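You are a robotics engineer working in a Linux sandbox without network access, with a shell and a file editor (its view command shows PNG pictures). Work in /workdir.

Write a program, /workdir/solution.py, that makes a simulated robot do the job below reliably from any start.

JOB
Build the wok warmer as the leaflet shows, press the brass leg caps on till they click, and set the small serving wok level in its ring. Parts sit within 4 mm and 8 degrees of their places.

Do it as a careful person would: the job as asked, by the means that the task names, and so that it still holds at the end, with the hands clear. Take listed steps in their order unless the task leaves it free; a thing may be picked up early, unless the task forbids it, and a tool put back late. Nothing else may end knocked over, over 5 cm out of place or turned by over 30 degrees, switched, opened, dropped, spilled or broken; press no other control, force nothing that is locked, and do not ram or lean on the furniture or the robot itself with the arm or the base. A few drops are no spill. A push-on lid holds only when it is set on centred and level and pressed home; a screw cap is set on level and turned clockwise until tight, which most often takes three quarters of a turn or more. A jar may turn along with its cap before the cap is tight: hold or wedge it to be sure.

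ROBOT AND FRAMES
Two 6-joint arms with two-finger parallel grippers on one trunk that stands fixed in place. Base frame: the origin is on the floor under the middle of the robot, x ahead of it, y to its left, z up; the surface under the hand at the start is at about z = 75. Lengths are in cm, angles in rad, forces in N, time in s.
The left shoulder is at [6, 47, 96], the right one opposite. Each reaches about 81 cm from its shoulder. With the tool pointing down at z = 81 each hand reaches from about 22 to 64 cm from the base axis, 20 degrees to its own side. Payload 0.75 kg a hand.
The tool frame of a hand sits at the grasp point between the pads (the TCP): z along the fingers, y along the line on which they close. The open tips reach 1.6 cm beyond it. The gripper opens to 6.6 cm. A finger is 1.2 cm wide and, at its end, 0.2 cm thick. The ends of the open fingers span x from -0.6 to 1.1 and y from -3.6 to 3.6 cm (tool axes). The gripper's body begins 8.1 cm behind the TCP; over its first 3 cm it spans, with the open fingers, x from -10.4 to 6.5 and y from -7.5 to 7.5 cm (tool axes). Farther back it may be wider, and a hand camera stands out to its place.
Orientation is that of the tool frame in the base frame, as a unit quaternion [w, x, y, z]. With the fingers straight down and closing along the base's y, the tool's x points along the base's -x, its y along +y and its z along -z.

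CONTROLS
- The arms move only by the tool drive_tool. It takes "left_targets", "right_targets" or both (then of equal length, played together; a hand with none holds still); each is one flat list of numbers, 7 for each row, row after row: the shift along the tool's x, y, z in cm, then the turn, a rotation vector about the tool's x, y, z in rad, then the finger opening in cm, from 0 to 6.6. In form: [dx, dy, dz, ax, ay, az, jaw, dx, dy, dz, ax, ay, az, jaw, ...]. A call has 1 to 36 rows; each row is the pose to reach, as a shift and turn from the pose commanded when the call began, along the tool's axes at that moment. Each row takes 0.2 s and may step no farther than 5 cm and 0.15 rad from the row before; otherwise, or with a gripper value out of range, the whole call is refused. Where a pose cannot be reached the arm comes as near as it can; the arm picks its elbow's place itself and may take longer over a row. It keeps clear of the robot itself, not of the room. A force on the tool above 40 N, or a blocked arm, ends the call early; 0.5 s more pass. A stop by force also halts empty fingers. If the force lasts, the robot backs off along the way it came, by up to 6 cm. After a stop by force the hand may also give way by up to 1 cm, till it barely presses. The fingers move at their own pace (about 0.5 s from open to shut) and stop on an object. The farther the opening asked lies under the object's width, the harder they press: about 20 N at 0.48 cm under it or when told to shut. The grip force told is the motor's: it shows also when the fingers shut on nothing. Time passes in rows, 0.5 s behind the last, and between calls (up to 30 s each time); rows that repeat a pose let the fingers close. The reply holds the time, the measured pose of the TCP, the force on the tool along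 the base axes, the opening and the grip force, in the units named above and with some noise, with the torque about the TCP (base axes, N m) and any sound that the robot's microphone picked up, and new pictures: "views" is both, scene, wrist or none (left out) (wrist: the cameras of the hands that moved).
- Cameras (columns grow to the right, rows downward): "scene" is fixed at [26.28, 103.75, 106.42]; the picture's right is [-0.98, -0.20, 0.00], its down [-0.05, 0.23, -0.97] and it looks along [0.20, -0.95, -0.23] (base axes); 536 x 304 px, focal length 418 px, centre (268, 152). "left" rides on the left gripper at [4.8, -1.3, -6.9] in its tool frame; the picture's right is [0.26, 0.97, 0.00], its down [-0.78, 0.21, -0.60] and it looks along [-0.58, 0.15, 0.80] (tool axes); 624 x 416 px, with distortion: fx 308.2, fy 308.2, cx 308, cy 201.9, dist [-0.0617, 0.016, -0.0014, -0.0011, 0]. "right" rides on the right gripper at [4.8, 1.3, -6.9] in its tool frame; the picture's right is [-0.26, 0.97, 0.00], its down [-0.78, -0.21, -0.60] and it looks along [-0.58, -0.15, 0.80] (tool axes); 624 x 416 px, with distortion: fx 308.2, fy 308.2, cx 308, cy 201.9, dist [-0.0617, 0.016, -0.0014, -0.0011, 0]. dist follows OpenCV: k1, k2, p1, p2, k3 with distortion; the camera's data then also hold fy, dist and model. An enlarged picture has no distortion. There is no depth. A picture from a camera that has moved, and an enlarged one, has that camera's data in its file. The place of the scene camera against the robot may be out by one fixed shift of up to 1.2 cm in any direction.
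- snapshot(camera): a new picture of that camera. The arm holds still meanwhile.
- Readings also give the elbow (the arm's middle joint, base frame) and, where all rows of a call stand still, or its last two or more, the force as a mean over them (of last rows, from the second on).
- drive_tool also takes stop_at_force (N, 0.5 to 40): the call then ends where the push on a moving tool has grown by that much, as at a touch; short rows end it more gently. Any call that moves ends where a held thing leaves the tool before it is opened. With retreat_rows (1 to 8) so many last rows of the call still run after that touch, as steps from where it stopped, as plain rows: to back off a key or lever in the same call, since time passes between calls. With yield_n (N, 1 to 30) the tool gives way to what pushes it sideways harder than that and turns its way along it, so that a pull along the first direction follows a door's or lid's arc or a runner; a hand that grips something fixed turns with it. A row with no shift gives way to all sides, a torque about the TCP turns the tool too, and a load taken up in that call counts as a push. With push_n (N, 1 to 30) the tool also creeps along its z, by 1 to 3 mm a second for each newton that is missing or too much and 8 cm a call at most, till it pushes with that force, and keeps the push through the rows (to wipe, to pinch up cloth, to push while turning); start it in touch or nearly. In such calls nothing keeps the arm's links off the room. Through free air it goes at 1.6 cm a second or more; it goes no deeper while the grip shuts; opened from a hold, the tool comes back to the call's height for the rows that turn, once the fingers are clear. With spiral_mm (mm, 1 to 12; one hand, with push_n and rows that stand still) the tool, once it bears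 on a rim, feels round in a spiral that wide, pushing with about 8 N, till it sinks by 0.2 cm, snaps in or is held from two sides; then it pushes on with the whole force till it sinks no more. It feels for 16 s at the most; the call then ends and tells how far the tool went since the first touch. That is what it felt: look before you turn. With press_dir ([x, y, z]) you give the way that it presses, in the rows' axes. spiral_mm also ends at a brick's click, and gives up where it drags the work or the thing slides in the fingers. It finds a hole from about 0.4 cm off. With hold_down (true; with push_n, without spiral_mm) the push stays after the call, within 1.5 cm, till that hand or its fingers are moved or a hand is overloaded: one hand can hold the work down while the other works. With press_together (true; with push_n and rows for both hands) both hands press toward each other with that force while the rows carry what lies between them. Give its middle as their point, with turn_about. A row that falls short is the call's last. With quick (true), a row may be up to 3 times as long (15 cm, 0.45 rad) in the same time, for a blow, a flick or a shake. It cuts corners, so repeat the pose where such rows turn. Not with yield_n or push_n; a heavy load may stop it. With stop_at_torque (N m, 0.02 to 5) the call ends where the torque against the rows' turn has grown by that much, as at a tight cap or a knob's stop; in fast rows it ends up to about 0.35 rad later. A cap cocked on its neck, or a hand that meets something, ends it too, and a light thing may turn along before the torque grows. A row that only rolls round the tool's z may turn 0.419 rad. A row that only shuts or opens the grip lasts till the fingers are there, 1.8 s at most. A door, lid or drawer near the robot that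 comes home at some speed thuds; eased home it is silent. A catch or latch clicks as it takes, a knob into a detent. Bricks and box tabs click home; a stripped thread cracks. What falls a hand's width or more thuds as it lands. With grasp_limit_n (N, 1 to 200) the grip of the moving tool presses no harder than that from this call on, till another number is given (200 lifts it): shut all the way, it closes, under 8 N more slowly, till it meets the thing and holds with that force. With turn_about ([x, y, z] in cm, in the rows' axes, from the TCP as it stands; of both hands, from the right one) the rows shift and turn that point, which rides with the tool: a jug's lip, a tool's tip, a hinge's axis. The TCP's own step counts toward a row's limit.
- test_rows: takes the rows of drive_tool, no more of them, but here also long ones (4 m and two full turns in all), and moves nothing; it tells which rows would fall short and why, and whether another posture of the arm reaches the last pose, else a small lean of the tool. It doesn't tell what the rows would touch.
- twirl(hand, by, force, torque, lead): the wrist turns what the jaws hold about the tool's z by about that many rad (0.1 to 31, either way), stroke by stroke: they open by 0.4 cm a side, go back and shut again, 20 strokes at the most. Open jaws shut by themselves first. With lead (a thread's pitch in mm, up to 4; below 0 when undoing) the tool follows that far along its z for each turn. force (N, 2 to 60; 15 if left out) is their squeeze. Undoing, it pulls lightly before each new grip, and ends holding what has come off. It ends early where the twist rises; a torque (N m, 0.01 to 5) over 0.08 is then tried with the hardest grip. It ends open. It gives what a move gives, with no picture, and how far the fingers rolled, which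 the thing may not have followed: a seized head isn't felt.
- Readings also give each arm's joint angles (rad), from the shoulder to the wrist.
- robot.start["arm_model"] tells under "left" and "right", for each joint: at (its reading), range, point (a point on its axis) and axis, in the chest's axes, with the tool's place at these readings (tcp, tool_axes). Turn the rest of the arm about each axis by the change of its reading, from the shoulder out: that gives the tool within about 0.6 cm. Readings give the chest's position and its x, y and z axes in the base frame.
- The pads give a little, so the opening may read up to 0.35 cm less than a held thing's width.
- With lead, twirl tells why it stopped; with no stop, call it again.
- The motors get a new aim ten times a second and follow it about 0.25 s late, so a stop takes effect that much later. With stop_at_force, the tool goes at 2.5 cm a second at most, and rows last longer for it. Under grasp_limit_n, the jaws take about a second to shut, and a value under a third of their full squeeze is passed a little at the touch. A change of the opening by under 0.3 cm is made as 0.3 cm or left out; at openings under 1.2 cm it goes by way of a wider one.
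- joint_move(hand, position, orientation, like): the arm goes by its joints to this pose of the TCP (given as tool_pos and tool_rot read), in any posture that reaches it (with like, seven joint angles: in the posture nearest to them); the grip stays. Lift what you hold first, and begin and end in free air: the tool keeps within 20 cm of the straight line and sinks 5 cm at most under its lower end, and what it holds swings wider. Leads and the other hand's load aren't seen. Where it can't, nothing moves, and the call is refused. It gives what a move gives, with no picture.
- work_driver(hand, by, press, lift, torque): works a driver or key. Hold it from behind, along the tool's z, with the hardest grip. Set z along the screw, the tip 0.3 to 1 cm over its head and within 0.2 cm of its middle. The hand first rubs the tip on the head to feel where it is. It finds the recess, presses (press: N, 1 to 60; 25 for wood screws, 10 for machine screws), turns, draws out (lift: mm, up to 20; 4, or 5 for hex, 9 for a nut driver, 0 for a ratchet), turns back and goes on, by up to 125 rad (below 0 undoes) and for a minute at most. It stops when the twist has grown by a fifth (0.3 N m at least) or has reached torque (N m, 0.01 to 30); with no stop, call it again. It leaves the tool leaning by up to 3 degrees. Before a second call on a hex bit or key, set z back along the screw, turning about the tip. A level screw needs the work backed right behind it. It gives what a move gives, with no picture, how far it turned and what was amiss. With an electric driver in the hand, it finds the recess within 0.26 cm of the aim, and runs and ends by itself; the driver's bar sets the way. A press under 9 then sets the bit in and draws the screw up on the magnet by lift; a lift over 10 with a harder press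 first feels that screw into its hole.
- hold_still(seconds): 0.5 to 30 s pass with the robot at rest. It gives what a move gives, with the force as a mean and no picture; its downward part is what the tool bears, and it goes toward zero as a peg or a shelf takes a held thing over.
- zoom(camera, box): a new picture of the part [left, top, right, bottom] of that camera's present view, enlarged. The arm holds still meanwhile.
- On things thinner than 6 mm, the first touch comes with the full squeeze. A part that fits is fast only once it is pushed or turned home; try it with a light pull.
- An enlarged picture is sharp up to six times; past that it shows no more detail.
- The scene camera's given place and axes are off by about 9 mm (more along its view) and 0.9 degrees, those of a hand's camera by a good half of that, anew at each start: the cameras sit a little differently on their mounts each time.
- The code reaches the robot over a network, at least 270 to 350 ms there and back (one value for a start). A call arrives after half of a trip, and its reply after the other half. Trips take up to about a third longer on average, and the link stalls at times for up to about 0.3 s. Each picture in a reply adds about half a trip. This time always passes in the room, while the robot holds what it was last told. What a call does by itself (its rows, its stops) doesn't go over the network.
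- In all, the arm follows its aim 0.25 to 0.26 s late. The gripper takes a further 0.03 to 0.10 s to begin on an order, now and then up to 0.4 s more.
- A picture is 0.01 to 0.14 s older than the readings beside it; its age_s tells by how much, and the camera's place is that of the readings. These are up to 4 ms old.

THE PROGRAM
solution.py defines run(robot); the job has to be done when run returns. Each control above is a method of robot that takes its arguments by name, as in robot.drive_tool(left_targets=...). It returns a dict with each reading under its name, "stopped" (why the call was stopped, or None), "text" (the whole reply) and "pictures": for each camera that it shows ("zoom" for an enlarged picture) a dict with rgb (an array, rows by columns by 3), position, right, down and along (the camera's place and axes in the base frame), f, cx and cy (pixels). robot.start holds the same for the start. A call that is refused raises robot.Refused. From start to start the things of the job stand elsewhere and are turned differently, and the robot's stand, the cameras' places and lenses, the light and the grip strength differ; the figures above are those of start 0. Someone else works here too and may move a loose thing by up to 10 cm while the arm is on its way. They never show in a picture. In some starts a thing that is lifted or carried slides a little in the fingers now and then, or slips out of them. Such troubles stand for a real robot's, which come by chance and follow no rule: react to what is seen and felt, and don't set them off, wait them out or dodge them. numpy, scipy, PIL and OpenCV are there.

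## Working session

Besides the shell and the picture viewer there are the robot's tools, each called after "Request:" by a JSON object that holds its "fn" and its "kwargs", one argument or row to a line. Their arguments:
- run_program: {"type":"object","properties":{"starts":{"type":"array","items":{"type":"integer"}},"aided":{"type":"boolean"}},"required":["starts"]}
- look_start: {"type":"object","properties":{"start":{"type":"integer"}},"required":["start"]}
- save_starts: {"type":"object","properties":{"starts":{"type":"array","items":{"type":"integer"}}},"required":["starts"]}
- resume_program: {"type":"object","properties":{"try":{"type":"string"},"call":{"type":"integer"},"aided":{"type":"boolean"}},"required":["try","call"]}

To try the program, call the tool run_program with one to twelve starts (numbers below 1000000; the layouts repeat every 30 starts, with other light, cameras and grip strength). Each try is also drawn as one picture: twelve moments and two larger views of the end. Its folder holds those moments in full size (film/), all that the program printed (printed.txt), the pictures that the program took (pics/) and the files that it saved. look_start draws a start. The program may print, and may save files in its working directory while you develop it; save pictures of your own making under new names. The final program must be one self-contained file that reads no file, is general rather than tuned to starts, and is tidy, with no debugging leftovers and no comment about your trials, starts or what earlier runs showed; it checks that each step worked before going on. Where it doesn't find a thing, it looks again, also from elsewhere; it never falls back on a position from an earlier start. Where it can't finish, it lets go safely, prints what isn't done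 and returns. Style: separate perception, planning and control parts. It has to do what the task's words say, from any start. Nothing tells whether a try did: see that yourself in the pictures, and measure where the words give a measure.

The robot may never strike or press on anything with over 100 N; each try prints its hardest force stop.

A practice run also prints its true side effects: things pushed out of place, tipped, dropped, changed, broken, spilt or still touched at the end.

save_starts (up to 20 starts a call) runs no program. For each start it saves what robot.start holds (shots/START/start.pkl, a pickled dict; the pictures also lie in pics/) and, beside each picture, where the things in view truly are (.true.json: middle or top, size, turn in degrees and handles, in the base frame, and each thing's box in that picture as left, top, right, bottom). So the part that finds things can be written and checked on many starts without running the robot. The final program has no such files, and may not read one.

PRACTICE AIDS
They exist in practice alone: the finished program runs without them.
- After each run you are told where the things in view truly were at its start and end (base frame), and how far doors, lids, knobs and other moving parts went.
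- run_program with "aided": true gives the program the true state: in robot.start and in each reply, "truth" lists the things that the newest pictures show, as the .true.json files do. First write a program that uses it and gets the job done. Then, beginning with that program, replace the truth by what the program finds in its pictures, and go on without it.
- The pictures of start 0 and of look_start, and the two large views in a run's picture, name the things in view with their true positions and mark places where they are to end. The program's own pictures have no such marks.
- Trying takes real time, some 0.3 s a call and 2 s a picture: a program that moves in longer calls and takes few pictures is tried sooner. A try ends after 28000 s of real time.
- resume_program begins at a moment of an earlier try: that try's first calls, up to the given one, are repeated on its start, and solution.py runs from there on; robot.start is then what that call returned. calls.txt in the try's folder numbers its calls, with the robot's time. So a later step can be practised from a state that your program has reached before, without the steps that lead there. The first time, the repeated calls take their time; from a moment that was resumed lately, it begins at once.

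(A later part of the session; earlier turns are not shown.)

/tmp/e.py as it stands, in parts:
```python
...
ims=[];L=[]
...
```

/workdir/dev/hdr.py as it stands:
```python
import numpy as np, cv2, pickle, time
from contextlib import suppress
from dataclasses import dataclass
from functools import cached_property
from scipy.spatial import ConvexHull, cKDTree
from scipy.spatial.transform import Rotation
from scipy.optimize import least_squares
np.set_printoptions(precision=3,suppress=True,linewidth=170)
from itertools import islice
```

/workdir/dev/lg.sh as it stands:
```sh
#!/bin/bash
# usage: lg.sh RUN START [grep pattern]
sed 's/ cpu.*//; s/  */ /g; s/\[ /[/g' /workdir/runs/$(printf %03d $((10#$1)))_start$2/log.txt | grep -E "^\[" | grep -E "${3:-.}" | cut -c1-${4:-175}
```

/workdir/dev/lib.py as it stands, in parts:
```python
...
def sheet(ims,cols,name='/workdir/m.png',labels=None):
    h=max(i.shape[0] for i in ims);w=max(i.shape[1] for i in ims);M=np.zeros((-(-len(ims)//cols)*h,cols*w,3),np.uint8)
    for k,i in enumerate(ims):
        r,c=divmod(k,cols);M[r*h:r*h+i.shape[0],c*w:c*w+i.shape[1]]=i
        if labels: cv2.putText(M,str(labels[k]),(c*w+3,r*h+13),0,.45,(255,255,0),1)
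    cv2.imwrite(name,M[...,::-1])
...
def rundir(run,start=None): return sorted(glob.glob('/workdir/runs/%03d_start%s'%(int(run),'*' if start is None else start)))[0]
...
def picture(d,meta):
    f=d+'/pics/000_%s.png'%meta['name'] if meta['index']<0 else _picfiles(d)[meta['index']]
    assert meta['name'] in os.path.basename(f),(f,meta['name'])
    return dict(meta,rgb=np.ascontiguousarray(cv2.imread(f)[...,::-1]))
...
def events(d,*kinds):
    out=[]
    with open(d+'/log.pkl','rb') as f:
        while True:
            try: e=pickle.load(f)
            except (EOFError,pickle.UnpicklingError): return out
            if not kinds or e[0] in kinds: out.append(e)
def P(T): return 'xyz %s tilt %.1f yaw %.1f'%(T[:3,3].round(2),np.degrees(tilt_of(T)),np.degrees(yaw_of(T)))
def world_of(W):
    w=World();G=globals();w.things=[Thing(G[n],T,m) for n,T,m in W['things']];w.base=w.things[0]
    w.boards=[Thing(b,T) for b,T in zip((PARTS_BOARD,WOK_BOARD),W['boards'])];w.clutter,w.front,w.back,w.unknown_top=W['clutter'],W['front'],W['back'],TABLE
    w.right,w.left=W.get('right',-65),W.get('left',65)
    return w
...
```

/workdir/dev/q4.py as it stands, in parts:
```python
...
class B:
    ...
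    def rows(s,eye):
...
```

```bash
cd /workdir/dev; cat ct2.py; cat > cl.py <<'E'
from lib import *
# tool offsets in the calls before each "finger has met something"
import re
run=sys.argv[1]
for s in sys.argv[2].split(','):
    d=rundir(run,s);ns=[int(re.match(r'\[(\d+)',l)[1]) for l in open(d+'/log.txt') if 'finger has met' in l]
    C={e[1]:e[2] for e in events(d,'call')};TK=events(d,'take')
    for n in ns:
        t=[e for e in TK if e[1]<n]; m=t[-1][2]['move']['fields'] if t else None
        print(s,n,m and (m['arm']['side'],m['thing']['fields']['shape']['name'],'z axis',m['start'][:3,2].round(2)))
        for k in range(n-5,n+1):
            c=C[k];side='left' if 'left_targets' in c['args'] else 'right';r=c['reply'];rows=np.reshape(c['args'].get(side+'_targets',[0]*7),(-1,7))
            print('   ',k,len(rows),rows[-1,:3].round(2),np.array(r[side+'_tool_pos']),np.array(r[side+'_wrist_force']),np.delete(r[side+'_joint angles'],2))
E
python cl.py 24 30,31,35,36,37,38 | cut -c1-140
```

```text
from lib import *
np.set_printoptions(precision=1,suppress=True,linewidth=200)
def trace(d,side):
    """commanded joints (integrated) and measured joints per call"""
    E=events(d,'call','start');s=E[0][2]['reply']
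    if 'arm_model' not in s: s=pickle.load(open(glob.glob(d+'/state_0.pkl')[0],'rb'))['start']
    ch=Kinematics(side,s);q=ch.joints_of_reply(E[0][2]['reply']);C=ch.forward(q);out=[]
    for kind,n,e in E[1:]:
        r=e['reply']
        if side+'_tool_pos' not in r: continue
        t=e['args'].get(side+'_targets');q=ch.joints_of_reply(r)
        if t is not None:
            t=np.array(t[-7:]);C=C@pose(t[:3],turn(t[3:6])[:3,:3])
        if r['stopped'] and t is not None: C=ch.forward(q)
        out.append((n,r['t'],t is not None,ch.backward(C),q,np.array(r[side+'_wrist_force'])))
    return out
if __name__=='__main__':
    o=trace(rundir(sys.argv[1],sys.argv[2]),sys.argv[3]);a,b=map(int,sys.argv[4:6])
    for p,c in zip(o,o[1:]):
        if a<=c[0]<=b: print(c[0],c[1],'*' if c[2] else ' ','daim',(c[3]-p[3])*1e3,'dq',(c[4]-p[4])*1e3,'lag',(c[3]-c[4])*1e3)
30 126 ('left', 'HOLDER', 'z axis', array([ 0.1 , -0.15, -0.98]))
    121 1 [0.05 0.28 1.98] [41.38 -2.61 81.87] [-6.9  9.4  0.4] [ 0.944  0.951  0.86   0.026  1.133 -0.106]
    122 4 [0.26 0.13 1.13] [41.55 -2.63 80.86] [-5.4  5.5  1.4] [ 0.941  0.972  0.853  0.026  1.122 -0.112]
    123 4 [ 0.25 -0.23  0.12] [41.36 -2.58 80.65] [-7.1 10.8  0.7] [ 0.941  0.983  0.838  0.033  1.143 -0.105]
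    124 4 [-0.2   0.06  0.84] [41.69 -2.99 80.24] [-0.1  0.   2.4] [ 0.941  0.991  0.838  0.033  1.108 -0.113]
    125 4 [-0.03  0.    0.75] [41.76 -3.09 79.41] [-0.9  0.8  1.9] [ 0.941  1.011  0.829  0.033  1.1   -0.113]
    126 6 [-0.49  0.06 -5.38] [41.31 -2.41 82.81] [ 6.2 -9.2 -2.5] [ 0.941  0.932  0.864  0.033  1.154 -0.115]
30 136 ('left', 'HOLDER', 'z axis', array([ 0.09, -0.15, -0.98]))
    131 4 [0.13 0.18 1.11] [41.47 -2.54 80.32] [-7.2  9.8  1.6] [ 0.941  0.977  0.862  0.03   1.112 -0.113]
    132 4 [ 0.08 -0.19 -0.12] [41.5  -2.58 80.32] [-5.6  7.9  0.7] [ 0.941  0.984  0.848  0.03   1.122 -0.105]
    133 4 [ 0.03 -0.08 -0.  ] [41.39 -2.65 80.4 ] [-7.3 10.8  0.6] [ 0.941  0.984  0.841  0.037  1.133 -0.106]
    134 4 [0.15 0.18 1.38] [41.53 -2.69 79.15] [-5.7  7.8  2. ] [ 0.941  1.007  0.843  0.031  1.107 -0.115]
    135 4 [-0.28 -0.14  0.28] [41.66 -3.06 79.07] [-2.5  4.7  1.3] [ 0.941  1.016  0.827  0.04   1.1   -0.117]
    136 6 [-0.41  0.04 -5.37] [41.3  -2.36 82.63] [  9.  -11.5  -2.4] [ 0.939  0.93   0.873  0.04   1.143 -0.12 ]
30 146 ('left', 'HOLDER', 'z axis', array([ 0.09, -0.15, -0.98]))
    141 4 [0.3  0.05 1.13] [41.34 -2.71 80.35] [-7.   9.1  0.3] [ 0.946  0.984  0.846  0.019  1.124 -0.105]
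    142 4 [ 0.2   0.15 -0.01] [41.32 -2.71 80.33] [ 2.6 -3.8  1.9] [ 0.942  0.984  0.846  0.033  1.126 -0.11 ]
    143 4 [ 0.03  0.21 -0.1 ] [41.52 -2.5  80.27] [-2.   2.4  0.4] [ 0.941  0.984  0.846  0.028  1.126 -0.11 ]
    144 4 [-0.16 -0.35  0.82] [41.48 -2.59 79.51] [-6.9 10.1  1.8] [ 0.941  1.     0.841  0.026  1.119 -0.108]
    145 4 [-0.29 -0.09  0.66] [41.64 -3.1  79.13] [-5.5  6.3  1.7] [ 0.944  1.012  0.833  0.026  1.096 -0.105]
    146 6 [-0.4   0.28 -5.42] [41.25 -2.44 82.85] [  9.1 -11.9  -1.9] [ 0.942  0.929  0.867  0.026  1.148 -0.106]
31 800 ('right', 'CAP', 'z axis', array([ 0.18,  0.05, -0.98]))
    795 4 [-0.02  0.22  0.92] [ 50.34 -32.15  79.52] [1.2 0.5 3. ] [ 0.346  0.527  1.766 -0.087  0.648  0.077]
    796 4 [-0.1  -0.13 -0.  ] [ 50.38 -32.18  79.4 ] [-1.9 -0.4  2. ] [ 0.344  0.531  1.766 -0.086  0.642  0.07 ]
    797 4 [-0.07 -0.02 -0.  ] [ 50.42 -32.18  79.38] [ 0.  -0.3  1.4] [ 0.344  0.531  1.766 -0.087  0.641  0.07 ]
    798 4 [0.07 0.05 0.75] [ 50.4  -32.34  78.56] [-2.4 -1.   2.3] [ 0.344  0.55   1.766 -0.099  0.627  0.089]
    799 4 [-0.82  0.24  0.39] [ 51.12 -31.8   78.27] [-6.5 -2.5  1.3] [ 0.344  0.571  1.74  -0.079  0.618  0.063]
    800 6 [-0.42  0.03 -5.02] [ 50.49 -31.81  82.47] [ 5.5  2.  -4.3] [ 0.349  0.466  1.756 -0.073  0.7    0.068]
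35 496 ('right', 'LEG', 'z axis', array([ 0.33,  0.09, -0.94]))
    491 4 [0.24 0.76 0.83] [ 64.43 -27.86  84.76] [-9.7 -4.4 -0.5] [ 0.318  0.827  1.023 -0.003  0.958  0.113]
    492 4 [ 0.01 -0.79 -0.  ] [ 64.56 -28.31  84.74] [-2.9 -0.3  0. ] [ 0.311  0.829  1.021 -0.007  0.962  0.115]
    493 4 [ 0.01  0.24 -0.16] [ 64.47 -28.27  84.86] [1.9 0.8 1.6] [ 0.311  0.831  1.011 -0.002  0.979  0.113]
    494 4 [0.01 0.05 1.12] [ 64.65 -28.05  83.76] [-9.  -2.5  1.1] [0.309 0.852 1.009 0.01  0.955 0.103]
    495 4 [-0.17 -0.21  0.57] [ 65.19 -28.04  83.62] [-1.3 -1.   2.8] [0.309 0.86  1.004 0.003 0.932 0.108]
    496 6 [-0.33  0.38 -5.36] [ 63.71 -28.35  86.97] [11.7  3.7 -2.8] [0.312 0.761 1.073 0.    0.965 0.112]
36 778 ('right', 'CAP', 'z axis', array([ 0.01,  0.01, -1.  ]))Traceback (most recent call last):
  File "/workdir/dev/cl.py", line 13, in <module>
    print('   ',k,len(rows),rows[-1,:3].round(2),np.array(r[side+'_tool_pos']),np.array(r[side+'_wrist_force']),np.delete(r[side+'_joint angles'],2))
                                                          ~^^^^^^^^^^^^^^^^^^
KeyError: 'right_tool_pos'
```

```bash
cd /workdir/dev; python ct2.py 24 30 left 121 125 | cut -c1-170;python ct2.py 24 30 left 131 135| cut -c1-170; python ct2.py 24 30 left 141 145| cut -c1-170; echo; python ct2.py 24 31 right 795 799| cut -c1-170; echo; python ct2.py 24 35 right 491 495| cut -c1-170; echo;  python ct2.py 24 36 right 773 777| cut -c1-170; echo; python ct2.py 24 37 right 792 796| cut -c1-170; echo; python ct2.py 24 38 right 478 482| cut -c1-170
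```

```text
121 314.2 * daim [ -9.4  52.9 -37.4  18.   -5.2 -15.7] dq [ -4.1  22.2 -27.9  18.7  -1.3 -10.7] lag [-2.3  3.7 -4.   9.9 -6.  -0.9]
122 315.9 * daim [  0.1  21.4  -3.   -6.9 -11.5   0. ] dq [ -2.4  21.2  -7.3   1.2 -11.6  -5.3] lag [ 0.3  3.8  0.3  1.7 -5.9  4.5]
123 317.5 * daim [ 0.   2.2  0.  11.3 10.7 -0. ] dq [ -0.2  10.5 -15.4   7.1  21.    7.4] lag [  0.5  -4.5  15.7   6.  -16.2  -3. ]
124 319.2 * daim [  0.   15.5  -1.4   0.  -28.6  -7.6] dq [  0.1   8.4   0.7  -1.3 -35.1  -8.3] lag [ 0.4  2.6 13.6  7.2 -9.7 -2.3]
125 320.8 * daim [  0.   20.4 -15.2   1.6  -5.1   0. ] dq [-0.  19.3 -9.8  0.4 -8.2 -0.2] lag [ 0.5  3.7  8.1  8.3 -6.7 -2. ]
131 331.1 * daim [  0.1  26.6 -14.9  -8.8  -5.7  14.9] dq [ -2.1  26.3 -11.4  -0.4 -10.5   3.6] lag [ -0.3   2.2   1.    0.7 -10.8   9. ]
132 332.7 * daim [-0.  -0.1 -4.4 10.1 12.4 -0.1] dq [ -0.2   6.6 -13.5   0.5  10.5   8.5] lag [-0.1 -4.5 10.  10.3 -8.9  0.4]
133 334.3 * daim [ 0.   0.   0.   4.2  1.7 -8.3] dq [ 0.1  1.9 -7.3  6.7  9.7 -1. ] lag [ -0.2  -6.4  17.3   7.8 -16.9  -6.9]
134 336.0 * daim [  0.1  25.2  -1.7  -7.8 -25.3  -7.6] dq [  0.2  21.4   1.4  -5.1 -25.4  -8.8] lag [ -0.2  -2.6  14.3   5.1 -16.8  -5.6]
135 337.6 * daim [  0.   10.5 -11.7  10.   -8.2  -0.1] dq [ -0.4   9.7 -14.9   8.1  -7.2  -2.8] lag [  0.2  -1.8  17.5   7.  -17.9  -2.9]
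141 347.6 * daim [ 0.1 22.6 -5.6 -3.1 -6.9 -7. ] dq [  2.9  30.5 -19.4  -7.7   2.2  -0.5] lag [  0.6  -2.3  12.4   9.7 -14.   -6.9]
142 349.2 * daim [-7.3  0.1  0.  15.3  9.3 -3.5] dq [-4.1  0.5 -0.4 14.7  1.1 -4.8] lag [-2.7 -2.7 12.8 10.3 -5.8 -5.6]
143 350.9 * daim [ -0.   -0.1  -3.5 -12.2   6.1   8.1] dq [-2.9  0.4  0.9 -5.7  0.9 -0.5] lag [ 0.2 -3.2  8.4  3.8 -0.6  3. ]
144 352.5 * daim [  6.7  14.1   0.2  -1.1 -26.    3. ] dq [ 1.6 15.9 -5.5 -1.2 -7.6  2.9] lag [  5.3  -5.   14.2   3.9 -19.    3.1]
145 354.2 * daim [  2.2  15.8  -9.1  -0.  -21.2   0. ] dq [  3.   12.2  -8.7  -0.3 -23.6   2.8] lag [  4.5  -1.4  13.8   4.2 -16.7   0.3]

795 1503.3 * daim [ -0.1  21.8   0.   10.4 -28.4  -1.2] dq [  0.2  25.    0.2   6.8 -28.8  -1.5] lag [-5.1  4.5  5.2 -3.7 -2.3 -4.2]
796 1505.0 * daim [  0.    0.    0.  -11.2  -4.3   8.9] dq [-1.6  2.8  0.6  1.8 -5.7 -6.9] lag [ -3.5   1.7   4.5 -16.8  -0.9  11.6]
797 1506.6 * daim [ 0.  -0.   0.  -2.  -3.5  4.6] dq [-0.   0.7 -0.4 -1.5 -1.5  0.6] lag [ -3.5   1.    4.9 -17.2  -2.8  15.6]
798 1508.2 * daim [ -0.1  17.8  -0.   -1.7 -19.7   5.2] dq [ -0.2  18.9   0.2 -12.9 -12.4  18.7] lag [ -3.4  -0.    4.7  -6.1 -10.1   2.1]
799 1509.9 * daim [  0.   21.1 -28.9  17.1  -5.9 -19.4] dq [  0.1  21.2 -26.4  21.3  -9.9 -25.9] lag [ -3.5  -0.2   2.2 -10.2  -6.    8.6]

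491 1055.7 * daim [ 10.1  26.3 -24.    9.8  11.9   0.1] dq [  9.5  33.6 -36.7   3.4  11.7  -0.1] lag [ 0.2  0.4 -1.3  6.2 -0.5  1.2]
492 1057.5 * daim [-10.5   0.    0.   -8.9   4.7   3.5] dq [-6.7  1.3 -2.4 -3.6  3.   2.5] lag [-3.6 -1.   1.1  0.8  1.2  2.1]
493 1059.2 * daim [ -0.   -0.   -6.4  14.8  11.1 -13.1] dq [ -0.2   2.  -10.1   4.9  17.2  -2.1] lag [-3.4 -3.   4.7 10.8 -4.9 -8.9]
494 1061.1 * daim [  0.1  20.6  -0.2   3.3 -31.1  -4.5] dq [ -0.8  21.2  -1.5  12.3 -23.6 -10.1] lag [ -2.5  -3.6   6.    1.8 -12.4  -3.2]
495 1062.8 * daim [ -0.   13.5  -6.5 -13.4 -17.   10.2] dq [ -0.4   8.1  -5.8  -7.6 -23.8   4.7] lag [-2.   1.7  5.4 -4.  -5.6  2.3]

774 1461.7 * daim [ 10.1  49.4  10.5   2.5 -35.4   4.7] dq [  4.9  17.4  13.5   4.  -34.7   3.7] lag [ 5.2 -0.6 13.3 10.7 -6.9 -2.4]
775 1463.4 * daim [  0.1  18.9  -0.  -10.9 -17.    2.1] dq [ -0.1  14.7   5.7  -2.2 -21.6  -2.6] lag [ 5.5  3.5  7.6  2.  -2.4  2.4]
776 1465.0 * daim [  0.1  19.7   0.2  -2.3 -19.7   4.3] dq [  0.1  20.    1.5  -2.1 -18.1  -0.1] lag [ 5.4  3.2  6.3  1.8 -4.   6.8]
777 1466.6 * daim [  0.1  15.5   0.1   0.  -19.1   4.8] dq [ 0.1 21.9 -0.4 -3.3 -8.2 12.6] lag [  5.4  -3.2   6.8   5.1 -14.8  -1. ]

792 1536.9 * daim [ 17.8  59.  -20.4  18.8 -25.3 -11.3] dq [  8.9  27.3  -8.5  20.6 -22.   -9.4] lag [  0.4   5.5   3.2  10.8 -10.2 -14.9]
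793 1538.5 * daim [  8.3  22.6  -0.1   2.6 -14.3  -4.2] dq [  6.7  24.3  -3.    4.  -19.6  -9.7] lag [ 2.   3.8  6.   9.4 -4.9 -9.4]
794 1540.4 * daim [ 0.  -0.   0.  -0.1 16.3 10.3] dq [ 1.8  1.1 -1.  -0.1 10.7  8.6] lag [ 0.2  2.7  7.   9.4  0.7 -7.7]
795 1542.2 * daim [  8.5  19.8   0.    6.  -28.6 -13.3] dq [  6.3  25.8  -6.1   7.4 -11.2  -8.9] lag [  2.4  -3.3  13.1   8.  -16.7 -12.1]
796 1543.9 * daim [  6.3  13.4  -0.2   3.7 -21.5  -1. ] dq [  6.3   6.9   0.1  -0.8 -31.7   0.3] lag [  2.5   3.2  12.8  12.5  -6.5 -13.4]

478 1007.6 * daim [0. 0. 0. 0. 0. 0.] dq [-0.1  0.1 -0.1 -1.5  0.   0.3] lag [  1.4   3.9 -10.3  -5.8   3.8   0.5]
479 1009.1 * daim [-14.7  29.   -2.1  14.  -34.7 -12.6] dq [ -8.8  27.   -3.    9.6 -26.9 -13.7] lag [-4.5  5.9 -9.5 -1.4 -4.   1.7]
480 1010.9 * daim [ -0.1  15.6  -0.1   1.2 -12.2  11.7] dq [-0.7 20.2 -7.6  2.  -8.  12.1] lag [-3.9  1.3 -2.  -2.2 -8.3  1.3]
481 1012.5 * daim [ -0.1  16.3  -0.3   1.9 -12.9 -14.6] dq [ -0.2  18.5  -6.9   4.4  -9.7 -12.3] lag [ -3.7  -1.    4.6  -4.6 -11.4  -1. ]
482 1014.2 * daim [ -0.1   9.7  13.2  -0.1 -26.7   8.4] dq [  0.2  10.9   0.4  -0.9 -25.8   6.3] lag [ -4.   -2.2  17.5  -3.8 -12.3   1.2]
```

```bash
cd /workdir/dev; cat > sp.sh <<'E'
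#!/bin/bash
# usage: sp.sh RUN START from to
./lg.sh $1 $2 . ${5:-150} | sed 's/ |.*//; s/ tilt / t/g; s/ yaw / y/g; s/xyz //g' | awk -F'[[ ]' -v a=$3 -v b=$4 '$2>=a && $2<=b'
E
chmod +x sp.sh; ./sp.sh 24 31 300 420; echo; ./sp.sh 24 37 312 340; echo; ./sp.sh 24 41 362 390
```

```text
[300 638s] gauge 0.72 moved [-0.04 -0.04 0.02 0.26 -0.06 -0.01] off place [-0.16 -0.18 0.06 0.13 -0.11 0. ]
[300 638s] STATE wind plate
[300 638s] TAKE wind plate right [51.51 -14.33 75.9 ] t0.0 y2.4 pitch 30/30 cost 3.0 to [35.72 8.4 76. ] t0.0 y-176.7
[303 645s] inspect 0.89 moved [0.06 -0. -0.15 0.15 0.16 0.12] [51.57 -14.33 75.75] t0.2 y2.5
[310 656s] clasp width 0.17 off [0.08 0.07 0.09 0.05 -0.13 0.4 ]
[316 665s] gauge 0.78 moved [-0.12 0.02 0.14 0.4 0.02 -0.58] off place [-0.09 -0.08 3.35 -0.42 -0.49 -0.1 ]
[325 678s] gauge 0.81 moved [-0.02 0.02 -0.01 0.32 -0.04 -0.01] off place [0.18 0.05 1.46 0.47 -0.91 -0.44]
[331 688s] lower hand off [0.07 -0. 0.18 0.23 -0.09 0.02]
[333 689s] gauge 0.81 moved [0.01 -0.11 -0.01 -0.57 0.22 -0.14] off place [0.08 -0.11 0.18 -0.35 0.15 -0.15]
[333 689s] thread True
[335 693s] seat True hand off [0.09 0.02 0.03 0.74 0.17 0.04] force [0.4 -1. 12.8]
[340 700s] gauge 0.71 moved [-0.02 0.08 0.05 6.62 0.2 0.16] off place [0.07 0.11 0.08 7.36 0.37 0.21]
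[340 700s] TROUBLE the wind plate has not stayed in its place
[340 700s] STATE wind plate
[343 710s] study 0.66 moved [0.12 -0.14 -0.02 -1.3 -1.63 0.66] [35.91 8.36 76.06] t6.2 y4.2
[343 710s] TAKE wind plate left [35.91 8.36 76.06] t6.2 y4.2 pitch 6/0 cost 1.5 to [35.72 8.4 76. ] t0.0 y-176.7
[346 716s] inspect 0.83 moved [-0.11 0.12 -0.08 0.75 2.07 -0.94] [35.8 8.49 75.98] t6.9 y3.2
[351 724s] clasp width 0.17 off [0.03 0.01 -0.15 -0.11 -0.06 -0.09]
[357 734s] gauge 0.80 moved [-0.01 0.01 0.25 0.01 -0.44 -0.43] off place [0.03 0.12 3.97 -0.2 -0.68 -0.23]
[366 752s] gauge 0.75 moved [-0.03 -0. 0. -0.19 0.04 -0.23] off place [0.01 -0. 1.56 -0.45 0.1 -0.22]
[372 762s] lower hand off [0.12 -0.06 0.72 -0.19 -0.26 -0.14]
[374 764s] gauge 0.84 moved [0. -0. -0.01 -0. 0.07 -0.03] off place [0.08 -0.03 0.61 -0.12 -0.09 -0.1 ]
[374 764s] thread True
[375 766s] seat True hand off [0.07 0.03 0.07 -0.01 -0.04 -0.09] force [-0.1 0.7 5.6]
[380 772s] gauge 0.64 0.77 moved [-0.02 0.11 0.01 7.59 0.39 0.05] off place [0.05 0.14 0.09 7.58 0.36 -0.04]
[380 772s] TROUBLE the wind plate has not stayed in its place
[380 772s] STATE wind plate
[380 772s] TAKE wind plate left [35.77 8.54 76.09] t7.6 y3.2 pitch 21/20 cost 1.8 to [35.72 8.4 76. ] t0.0 y-176.7
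[383 777s] inspect 0.85 moved [-0.06 -0.08 0.01 -0.77 0.86 0.09] [35.71 8.45 76.1 ] t6.9 y3.3
[389 786s] clasp width 0.17 off [-0.03 -0.02 -0.01 -0. -0.24 0.09]
[395 798s] gauge 0.80 moved [0.09 0. -0.01 -0.21 -0.84 -0.1 ] off place [0.03 0.02 3.73 -0.01 -1.01 0.37]
[404 814s] gauge 0.77 moved [-0.05 -0. -0.01 0.08 0.2 -0.35] off place [-0.35 0.21 1.64 0.69 0.65 -0.57]
[410 825s] lower hand off [-0.05 -0.02 0.49 -0.07 0.07 -0.1 ]
[412 826s] gauge 0.86 moved [-0.01 0.05 0.02 0.14 -0.04 -0.06] off place [-0.04 -0.01 0.49 0.02 -0.03 -0.08]
[412 826s] thread True
[413 828s] seat True hand off [-0.03 -0.01 0.08 0.12 -0.03 -0.07] force [-3.1 4.6 4.7]
[418 834s] gauge 0.88 moved [0.1 -0. -0.01 -0.11 0.14 -0.06] off place [0.07 -0.01 0.07 0.01 0.11 -0.13]
[418 834s] STATE wind plate
[418 834s] TAKE wind plate right [51.8 -21.32 75.9 ] t0.0 y2.4 pitch 20/20 cost 1.6 to [41.84 2.94 76. ] t0.0 y93.3

[316 689s] gauge 0.72 moved [-0.01 0.02 0.01 -0.18 0.09 -0.23] off place [-0.15 0.07 1.63 0.24 0.19 -0.29]
[322 700s] lower hand off [0.15 -0.05 0.81 -0.03 -0.7 -0.24]
[324 701s] gauge 0.74 moved [-0.02 -0.05 0.02 -0.29 0.17 0.16] off place [0.11 -0.08 0.8 -0.31 -0.52 -0.08]
[324 701s] thread True
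[326 706s] seat True hand off [-0.05 0.02 0.09 -0.04 0.06 0.01] force [-2.5 2.5 3.7]
[331 712s] gauge 0.56 0.70 moved [-0.1 -0.03 0.09 6.95 0.05 -0.31] off place [-0.14 -0.01 0.18 6.91 0.11 -0.3 ]
[331 712s] TROUBLE the wind plate has not stayed in its place
[331 712s] STATE wind plate
[334 720s] study 0.65 moved [0.24 -0.06 -0.05 -1.25 -1.38 0.64] [39.45 9.45 76.12] t5.8 y179.6
[334 720s] TAKE wind plate left [39.45 9.45 76.12] t5.8 y179.6 pitch 10/10 cost 1.4 to [39.36 9.52 76. ] t0.0 y179.2
[337 725s] inspect 0.87 moved [-0.14 0.15 -0.03 1.15 1.64 -0.5 ] [39.31 9.6 76.09] t6.8 y179.1

[369 816s] gauge 0.76 moved [-0. -0.01 -0.02 0.27 0.09 -0.32] off place [-0.06 -0.18 1.53 0.2 0.36 -0.44]
[373 823s] lower hand off [-0.09 -0.07 0.27 -0.01 0.21 -0.12]
[375 824s] gauge 0.74 moved [0.01 0.01 0.02 -0.14 -0.08 0.15] off place [-0.08 -0.06 0.25 -0.16 0.13 0.04]
[375 824s] thread True
[376 827s] seat True hand off [-0.05 -0.07 0.09 -0.15 0.14 0.05] force [-3.3 -3.5 6.8]
[381 834s] gauge 0.71 moved [-0.02 0.03 -0. 0.59 6.7 0.06] off place [-0.07 -0.04 0.09 0.45 6.84 0.13]
[381 834s] TROUBLE the wind plate has not stayed in its place
[381 834s] STATE wind plate
[384 841s] study 0.72 moved [0.19 0.13 -0.09 2.61 -1.52 0.99] [32.12 0.06 76. ] t6.1 y87.5
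[384 841s] TAKE wind plate right [32.12 0.06 76. ] t6.1 y87.5 pitch 6/0 cost 1.3 to [32. -0.03 76. ] t0.0 y-93.6
[387 846s] inspect 0.69 moved [-0.31 -0.23 0.05 -2.79 2.65 -0.86] [31.81 -0.16 76.05] t8.0 y86.6
```

```bash
cd /workdir/dev; ./sp.sh 24 35 612 670; echo; ./sp.sh 24 39 886 925; echo; ./sp.sh 24 41 590 618; python - <<'E'
from lib import *
for s in (35,41):
    w=world_of(events(rundir(24,s),'end')[0][2]['world'])
    for t in w.things:
        if not t.mounted: print(s,t.shape.name,P(t.pose),t.centre)
    print([P(b.pose) for b in w.boards],w.front,w.back)
E
```

```text
[612 1269s] gauge 0.71 moved [-0. 0.01 -0.02 -0.28 -0.14 -0.31] off place [-0.05 0.14 0.08 -0.14 -0.09 -0.26]
[612 1269s] STATE leg cap
[612 1269s] TAKE leg cap right [58.76 -20.33 75.87] t1.2 y-0.0 pitch 21/20 cost 2.9 to [44.63 3.62 84.35] t0.0 y-82.3
[615 1282s] inspect 0.93 moved [0.03 -0.01 -0.03 -0.12 -0.18 -0.06] [58.79 -20.35 75.84] t1.3 y-0.1
[622 1294s] clasp width 1.48 off [0.21 0.1 -0.01 0.29 -0.41 -0.15]
[629 1313s] gauge 0.81 moved [-0.11 -0.2 0.02 -0.57 0.62 0.32] off place [-0.26 -0.11 3.42 -1.2 0.24 0.01]
[638 1328s] gauge 0.84 moved [-0.01 -0.01 0. -0.17 -0.38 0.45] off place [-0.04 0.02 1.53 -0.12 -0.52 -0. ]
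[644 1340s] lower hand off [0.06 0.02 0.26 0.4 0.54 -0. ]
[646 1342s] gauge 0.89 moved [-0.05 -0.05 0.03 0.16 -0.08 0.03] off place [0.03 -0.01 0.29 0.6 0.44 0. ]
[646 1342s] thread True
[647 1345s] seat True hand off [0.14 -0.01 0.37 0.4 0.02 0. ] force [-6.3 -7.3 -1.1]
[649 1348s] TEXT heard: thud
[652 1351s] gauge 0.13 0.21 0.14 moved [-0.11 0.41 -0.1 -2.01 2.26 -1.35] off place [0.03 0.4 0.27 -1.58 2.29 -0.02]
[652 1351s] TROUBLE the leg cap is not where it was
[652 1351s] FIND leg cap [44.68 4.03 85.32] 4
[664 1382s] study 0.88 moved [0.06 -0.03 -0.08 1.88 3.66 -0.03] [47.98 9.3 76.39] t179.4 y-0.0
[664 1382s] STATE leg cap
[664 1382s] TAKE leg cap right [61.04 -40.55 75.76] t0.8 y59.7 pitch 21/20 cost 3.4 to [44.63 3.62 84.35] t0.0 y-82.3
[667 1396s] inspect 0.91 moved [0.08 -0.01 0.05 -0.29 -0.26 -0.09] [61.12 -40.56 75.81] t0.8 y59.6

[886 1685s] STATE wok
[889 1695s] study 0.82 moved [0.02 -0.01 0.04 0.2 -0.34 0.04] [59.28 32.98 75.85] t0.4 y95.3
[889 1695s] TAKE wok left [59.28 32.98 75.85] t0.4 y95.3 pitch 27/26 cost 2.1 to [36.71 4.8 83.43] t0.0 y-85.4
[892 1700s] inspect 0.65 moved [-0. 0. -0.02 0.09 0.39 0.3 ] [59.28 32.99 75.84] t0.4 y95.6
[899 1712s] clasp width 0.31 off [0.07 0.13 -0.17 0.29 -0.28 0.13]
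[905 1724s] gauge 0.59 0.63 0.61 moved [-0.29 -0.72 -0.61 -2.35 4.93 -2.09] off place [-0.49 -0.75 2.35 -1.1 4.5 -2.77]
[914 1737s] gauge 0.65 0.65 0.64 moved [-0. -0.03 -0. -0.2 0.13 -1.65] off place [-0.01 -0.13 2.07 -0.18 0.03 -1.72]
[920 1749s] lower hand off [0.04 0.21 0.14 0.43 0.13 0.09]
[922 1750s] gauge 0.65 0.65 0.62 moved [0.03 -0.04 0.03 0.19 0.29 -0.6 ] off place [0.08 0.17 0.16 0.66 0.34 -0.52]
[922 1750s] thread True
[923 1753s] seat True hand off [0.06 0.08 -0.28 0.46 0. -0.56] force [4.7 -15.3 3.7]
[925 1756s] TROUBLE the left arm can't reach so far
[925 1756s] STATE wok
[925 1756s] TAKE wok left [36.77 4.88 83.15] t0.5 y94.0 pitch 26/26 cost 1.8 to [36.71 4.8 83.43] t0.0 y-85.4

[593 1215s] gauge 0.78 moved [0.03 0.11 -0.02 0.22 -0.23 -0.2 ] off place [-0.04 0. 0.13 0.03 0.03 -0. ]
[593 1215s] STATE leg
[593 1215s] TAKE leg right [61.7 -17.4 75.9] t0.0 y0.2 pitch 20/20 cost 1.5 to [31.95 -5.54 76. ] t0.0 y176.4
[596 1221s] inspect 0.80 moved [-0.05 0.03 0.05 -0.03 -0.01 0. ] [61.65 -17.37 75.95] t0.0 y0.2
[603 1232s] clasp width 1.31 off [-0.03 -0.11 -0.01 -0.1 0.03 -0.23]
[605 1235s] TROUBLE the leg has slipped
[607 1238s] FIND leg [61.53 -17.62 83.19] 4
[618 1266s] study 0.46 moved [-0.02 -0. 0.14 0.01 -1.32 0.06] [56.52 -19.42 76.57] t94.0 y-89.9
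[618 1266s] STATE leg
[618 1266s] TROUBLE no hand can bring a leg to its place
[618 1266s] STATE leg
[618 1266s] TROUBLE no hand can bring a leg to its place
[618 1266s] STATE leg
[618 1266s] TROUBLE no hand can bring a leg to its place
[618 1266s] STATE leg
[618 1266s] TROUBLE no hand can bring a leg to its place
[618 1266s] Traceback (most recent call last):
35 wok xyz [58.58 24.29 75.86] tilt 0.1 yaw 90.3 [58.582 24.29  78.559]
35 leg cap xyz [47.98  9.3  76.39] tilt 179.4 yaw -0.0 [47.986  9.296 75.695]
['xyz [ 50.9  -30.41  75.  ] tilt 0.0 yaw -0.4', 'xyz [48.08 24.16 75.  ] tilt 0.0 yaw 0.3'] 29.39600767502258 72.39600767502259
41 wok ring xyz [40.22 29.36 77.19] tilt 0.2 yaw -1.2 [40.218 29.363 77.467]
41 wok xyz [60.71 28.97 75.91] tilt 0.3 yaw 88.7 [60.721 28.965 78.604]
41 leg cap xyz [ 27.88 -38.9   76.36] tilt 179.3 yaw -0.0 [ 27.872 -38.906  75.668]
41 leg cap xyz [ 32.98 -21.02  75.8 ] tilt 0.9 yaw 0.0 [ 32.968 -21.026  76.49 ]
41 leg cap xyz [ 54.7  -15.8   75.78] tilt 1.0 yaw 0.0 [ 54.684 -15.801  76.474]
41 leg cap xyz [ 66.65 -23.49  75.03] tilt 1.1 yaw -0.0 [ 66.643 -23.5    75.72 ]
41 leg xyz [ 56.52 -19.42  76.57] tilt 94.0 yaw -89.9 [ 51.836 -19.425  76.243]
['xyz [ 47.74 -26.45  75.  ] tilt 0.0 yaw 0.2', 'xyz [50.23 29.15 75.  ] tilt 0.0 yaw -1.2'] 26.235882270060408 69.23588227006042
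```

```bash
cd /workdir/dev; cat > pv.py <<'E'
from lib import *
# usage: pv.py RUN START n1,n2,... [cols] : raw pictures of these calls (or the next picture after)
d=rundir(sys.argv[1],sys.argv[2]);C=[e for e in events(d,'call') if e[2]['reply'].get('pictures')];ims=[];L=[]
for n in map(int,sys.argv[3].split(',')):
    e=[e for e in C if e[1]>=n][0]
    for p in e[2]['reply']['pictures'].values():
        im=picture(d,p)['rgb'];ims.append((255*(im/255.)**.75).astype(np.uint8));L.append(e[1])
sheet(ims,int(sys.argv[4]) if len(sys.argv)>4 else 3,labels=L)
E
python pv.py 24 41 596,608,611,613,615,618 && cp ../m.png ../m2.png; python pv.py 24 35 645,646,651,652,654,664; python - <<'E'
from lib import *
for e in events(rundir(24,35),'call'):
    if 646<=e[1]<=651:
        r=e[2]['reply'];t=e[2]['args'].get('right_targets')
        if 'right_tool_pos' in r: print(e[1],r['t'],t and (len(t)//7,np.round(t[-7:],2)),r['right_tool_pos'],r['right_width'],r['right_wrist_force'],r.get('heard'))
for e in events(rundir(24,41),'call'):
    if 602<=e[1]<=607:
        r=e[2]['reply'];t=e[2]['args'].get('right_targets')
        if 'right_tool_pos' in r: print(e[1],r['t'],t and (len(t)//7,np.round(t[-7:],2)),r['right_tool_pos'],r['right_width'],r['right_wrist_force'],r.get('heard'))
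E
```

```text
647 1344.6 (4, array([ 0.01,  0.1 ,  0.01,  0.01, -0.  ,  0.  ,  0.  ])) [45.05, 3.15, 86.78] 1.48 [-6.3, -7.3, -1.1] None
648 1346.1 (3, array([-0.37, -0.24, -0.46, -0.  , -0.01,  0.01,  0.  ])) [45.33, 3.28, 87.48] 1.48 [0.9, 1.0, 0.7] None
649 1347.6 (2, array([0. , 0. , 0. , 0. , 0. , 0. , 2.8])) [45.3, 3.31, 87.19] 2.77 [4.7, 6.5, 0.3] thud
650 1349.8 (6, array([-0.3 ,  0.16, -4.83, -0.  , -0.01, -0.  ,  2.8 ])) [44.39, 2.2, 90.7] 2.77 [8.2, 10.0, -1.8] None
651 1350.8 (1, array([0. , 0. , 0. , 0. , 0. , 0. , 2.8])) [44.38, 2.18, 90.7] 2.77 [7.7, 10.6, -0.7] None
602 1230.8 (4, array([-0.03, -0.04,  0.86,  0.  , -0.  ,  0.01,  3.2 ])) [61.1, -18.19, 83.06] 3.21 [-10.4, -4.4, 1.1] None
603 1232.3 (2, array([0., 0., 0., 0., 0., 0., 0.])) [61.12, -18.18, 83.07] 1.31 [-8.4, -4.3, 2.3] None
604 1234.0 (4, array([-1.04,  0.08, -3.01, -0.  , -0.02, -0.  ,  0.  ])) [61.01, -18.28, 84.04] 1.31 [2.7, 2.1, -4.4] None
605 1235.2 (2, array([-0.43,  0.05, -1.44, -0.  , -0.  , -0.  ,  0.  ])) [61.07, -18.27, 85.57] 0.63 [0.9, 0.1, -4.3] None
606 1236.7 (3, array([ 0.55,  0.03,  0.93, -0.  ,  0.02,  0.  ,  0.  ])) [61.04, -18.3, 85.62] 0.63 [7.6, 3.6, -0.5] None
607 1238.0 (2, array([-0.92,  0.06, -2.44,  0.  , -0.02, -0.  ,  0.  ])) [60.91, -18.33, 87.06] 0.63 [5.5, 2.8, -4.5] None
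```

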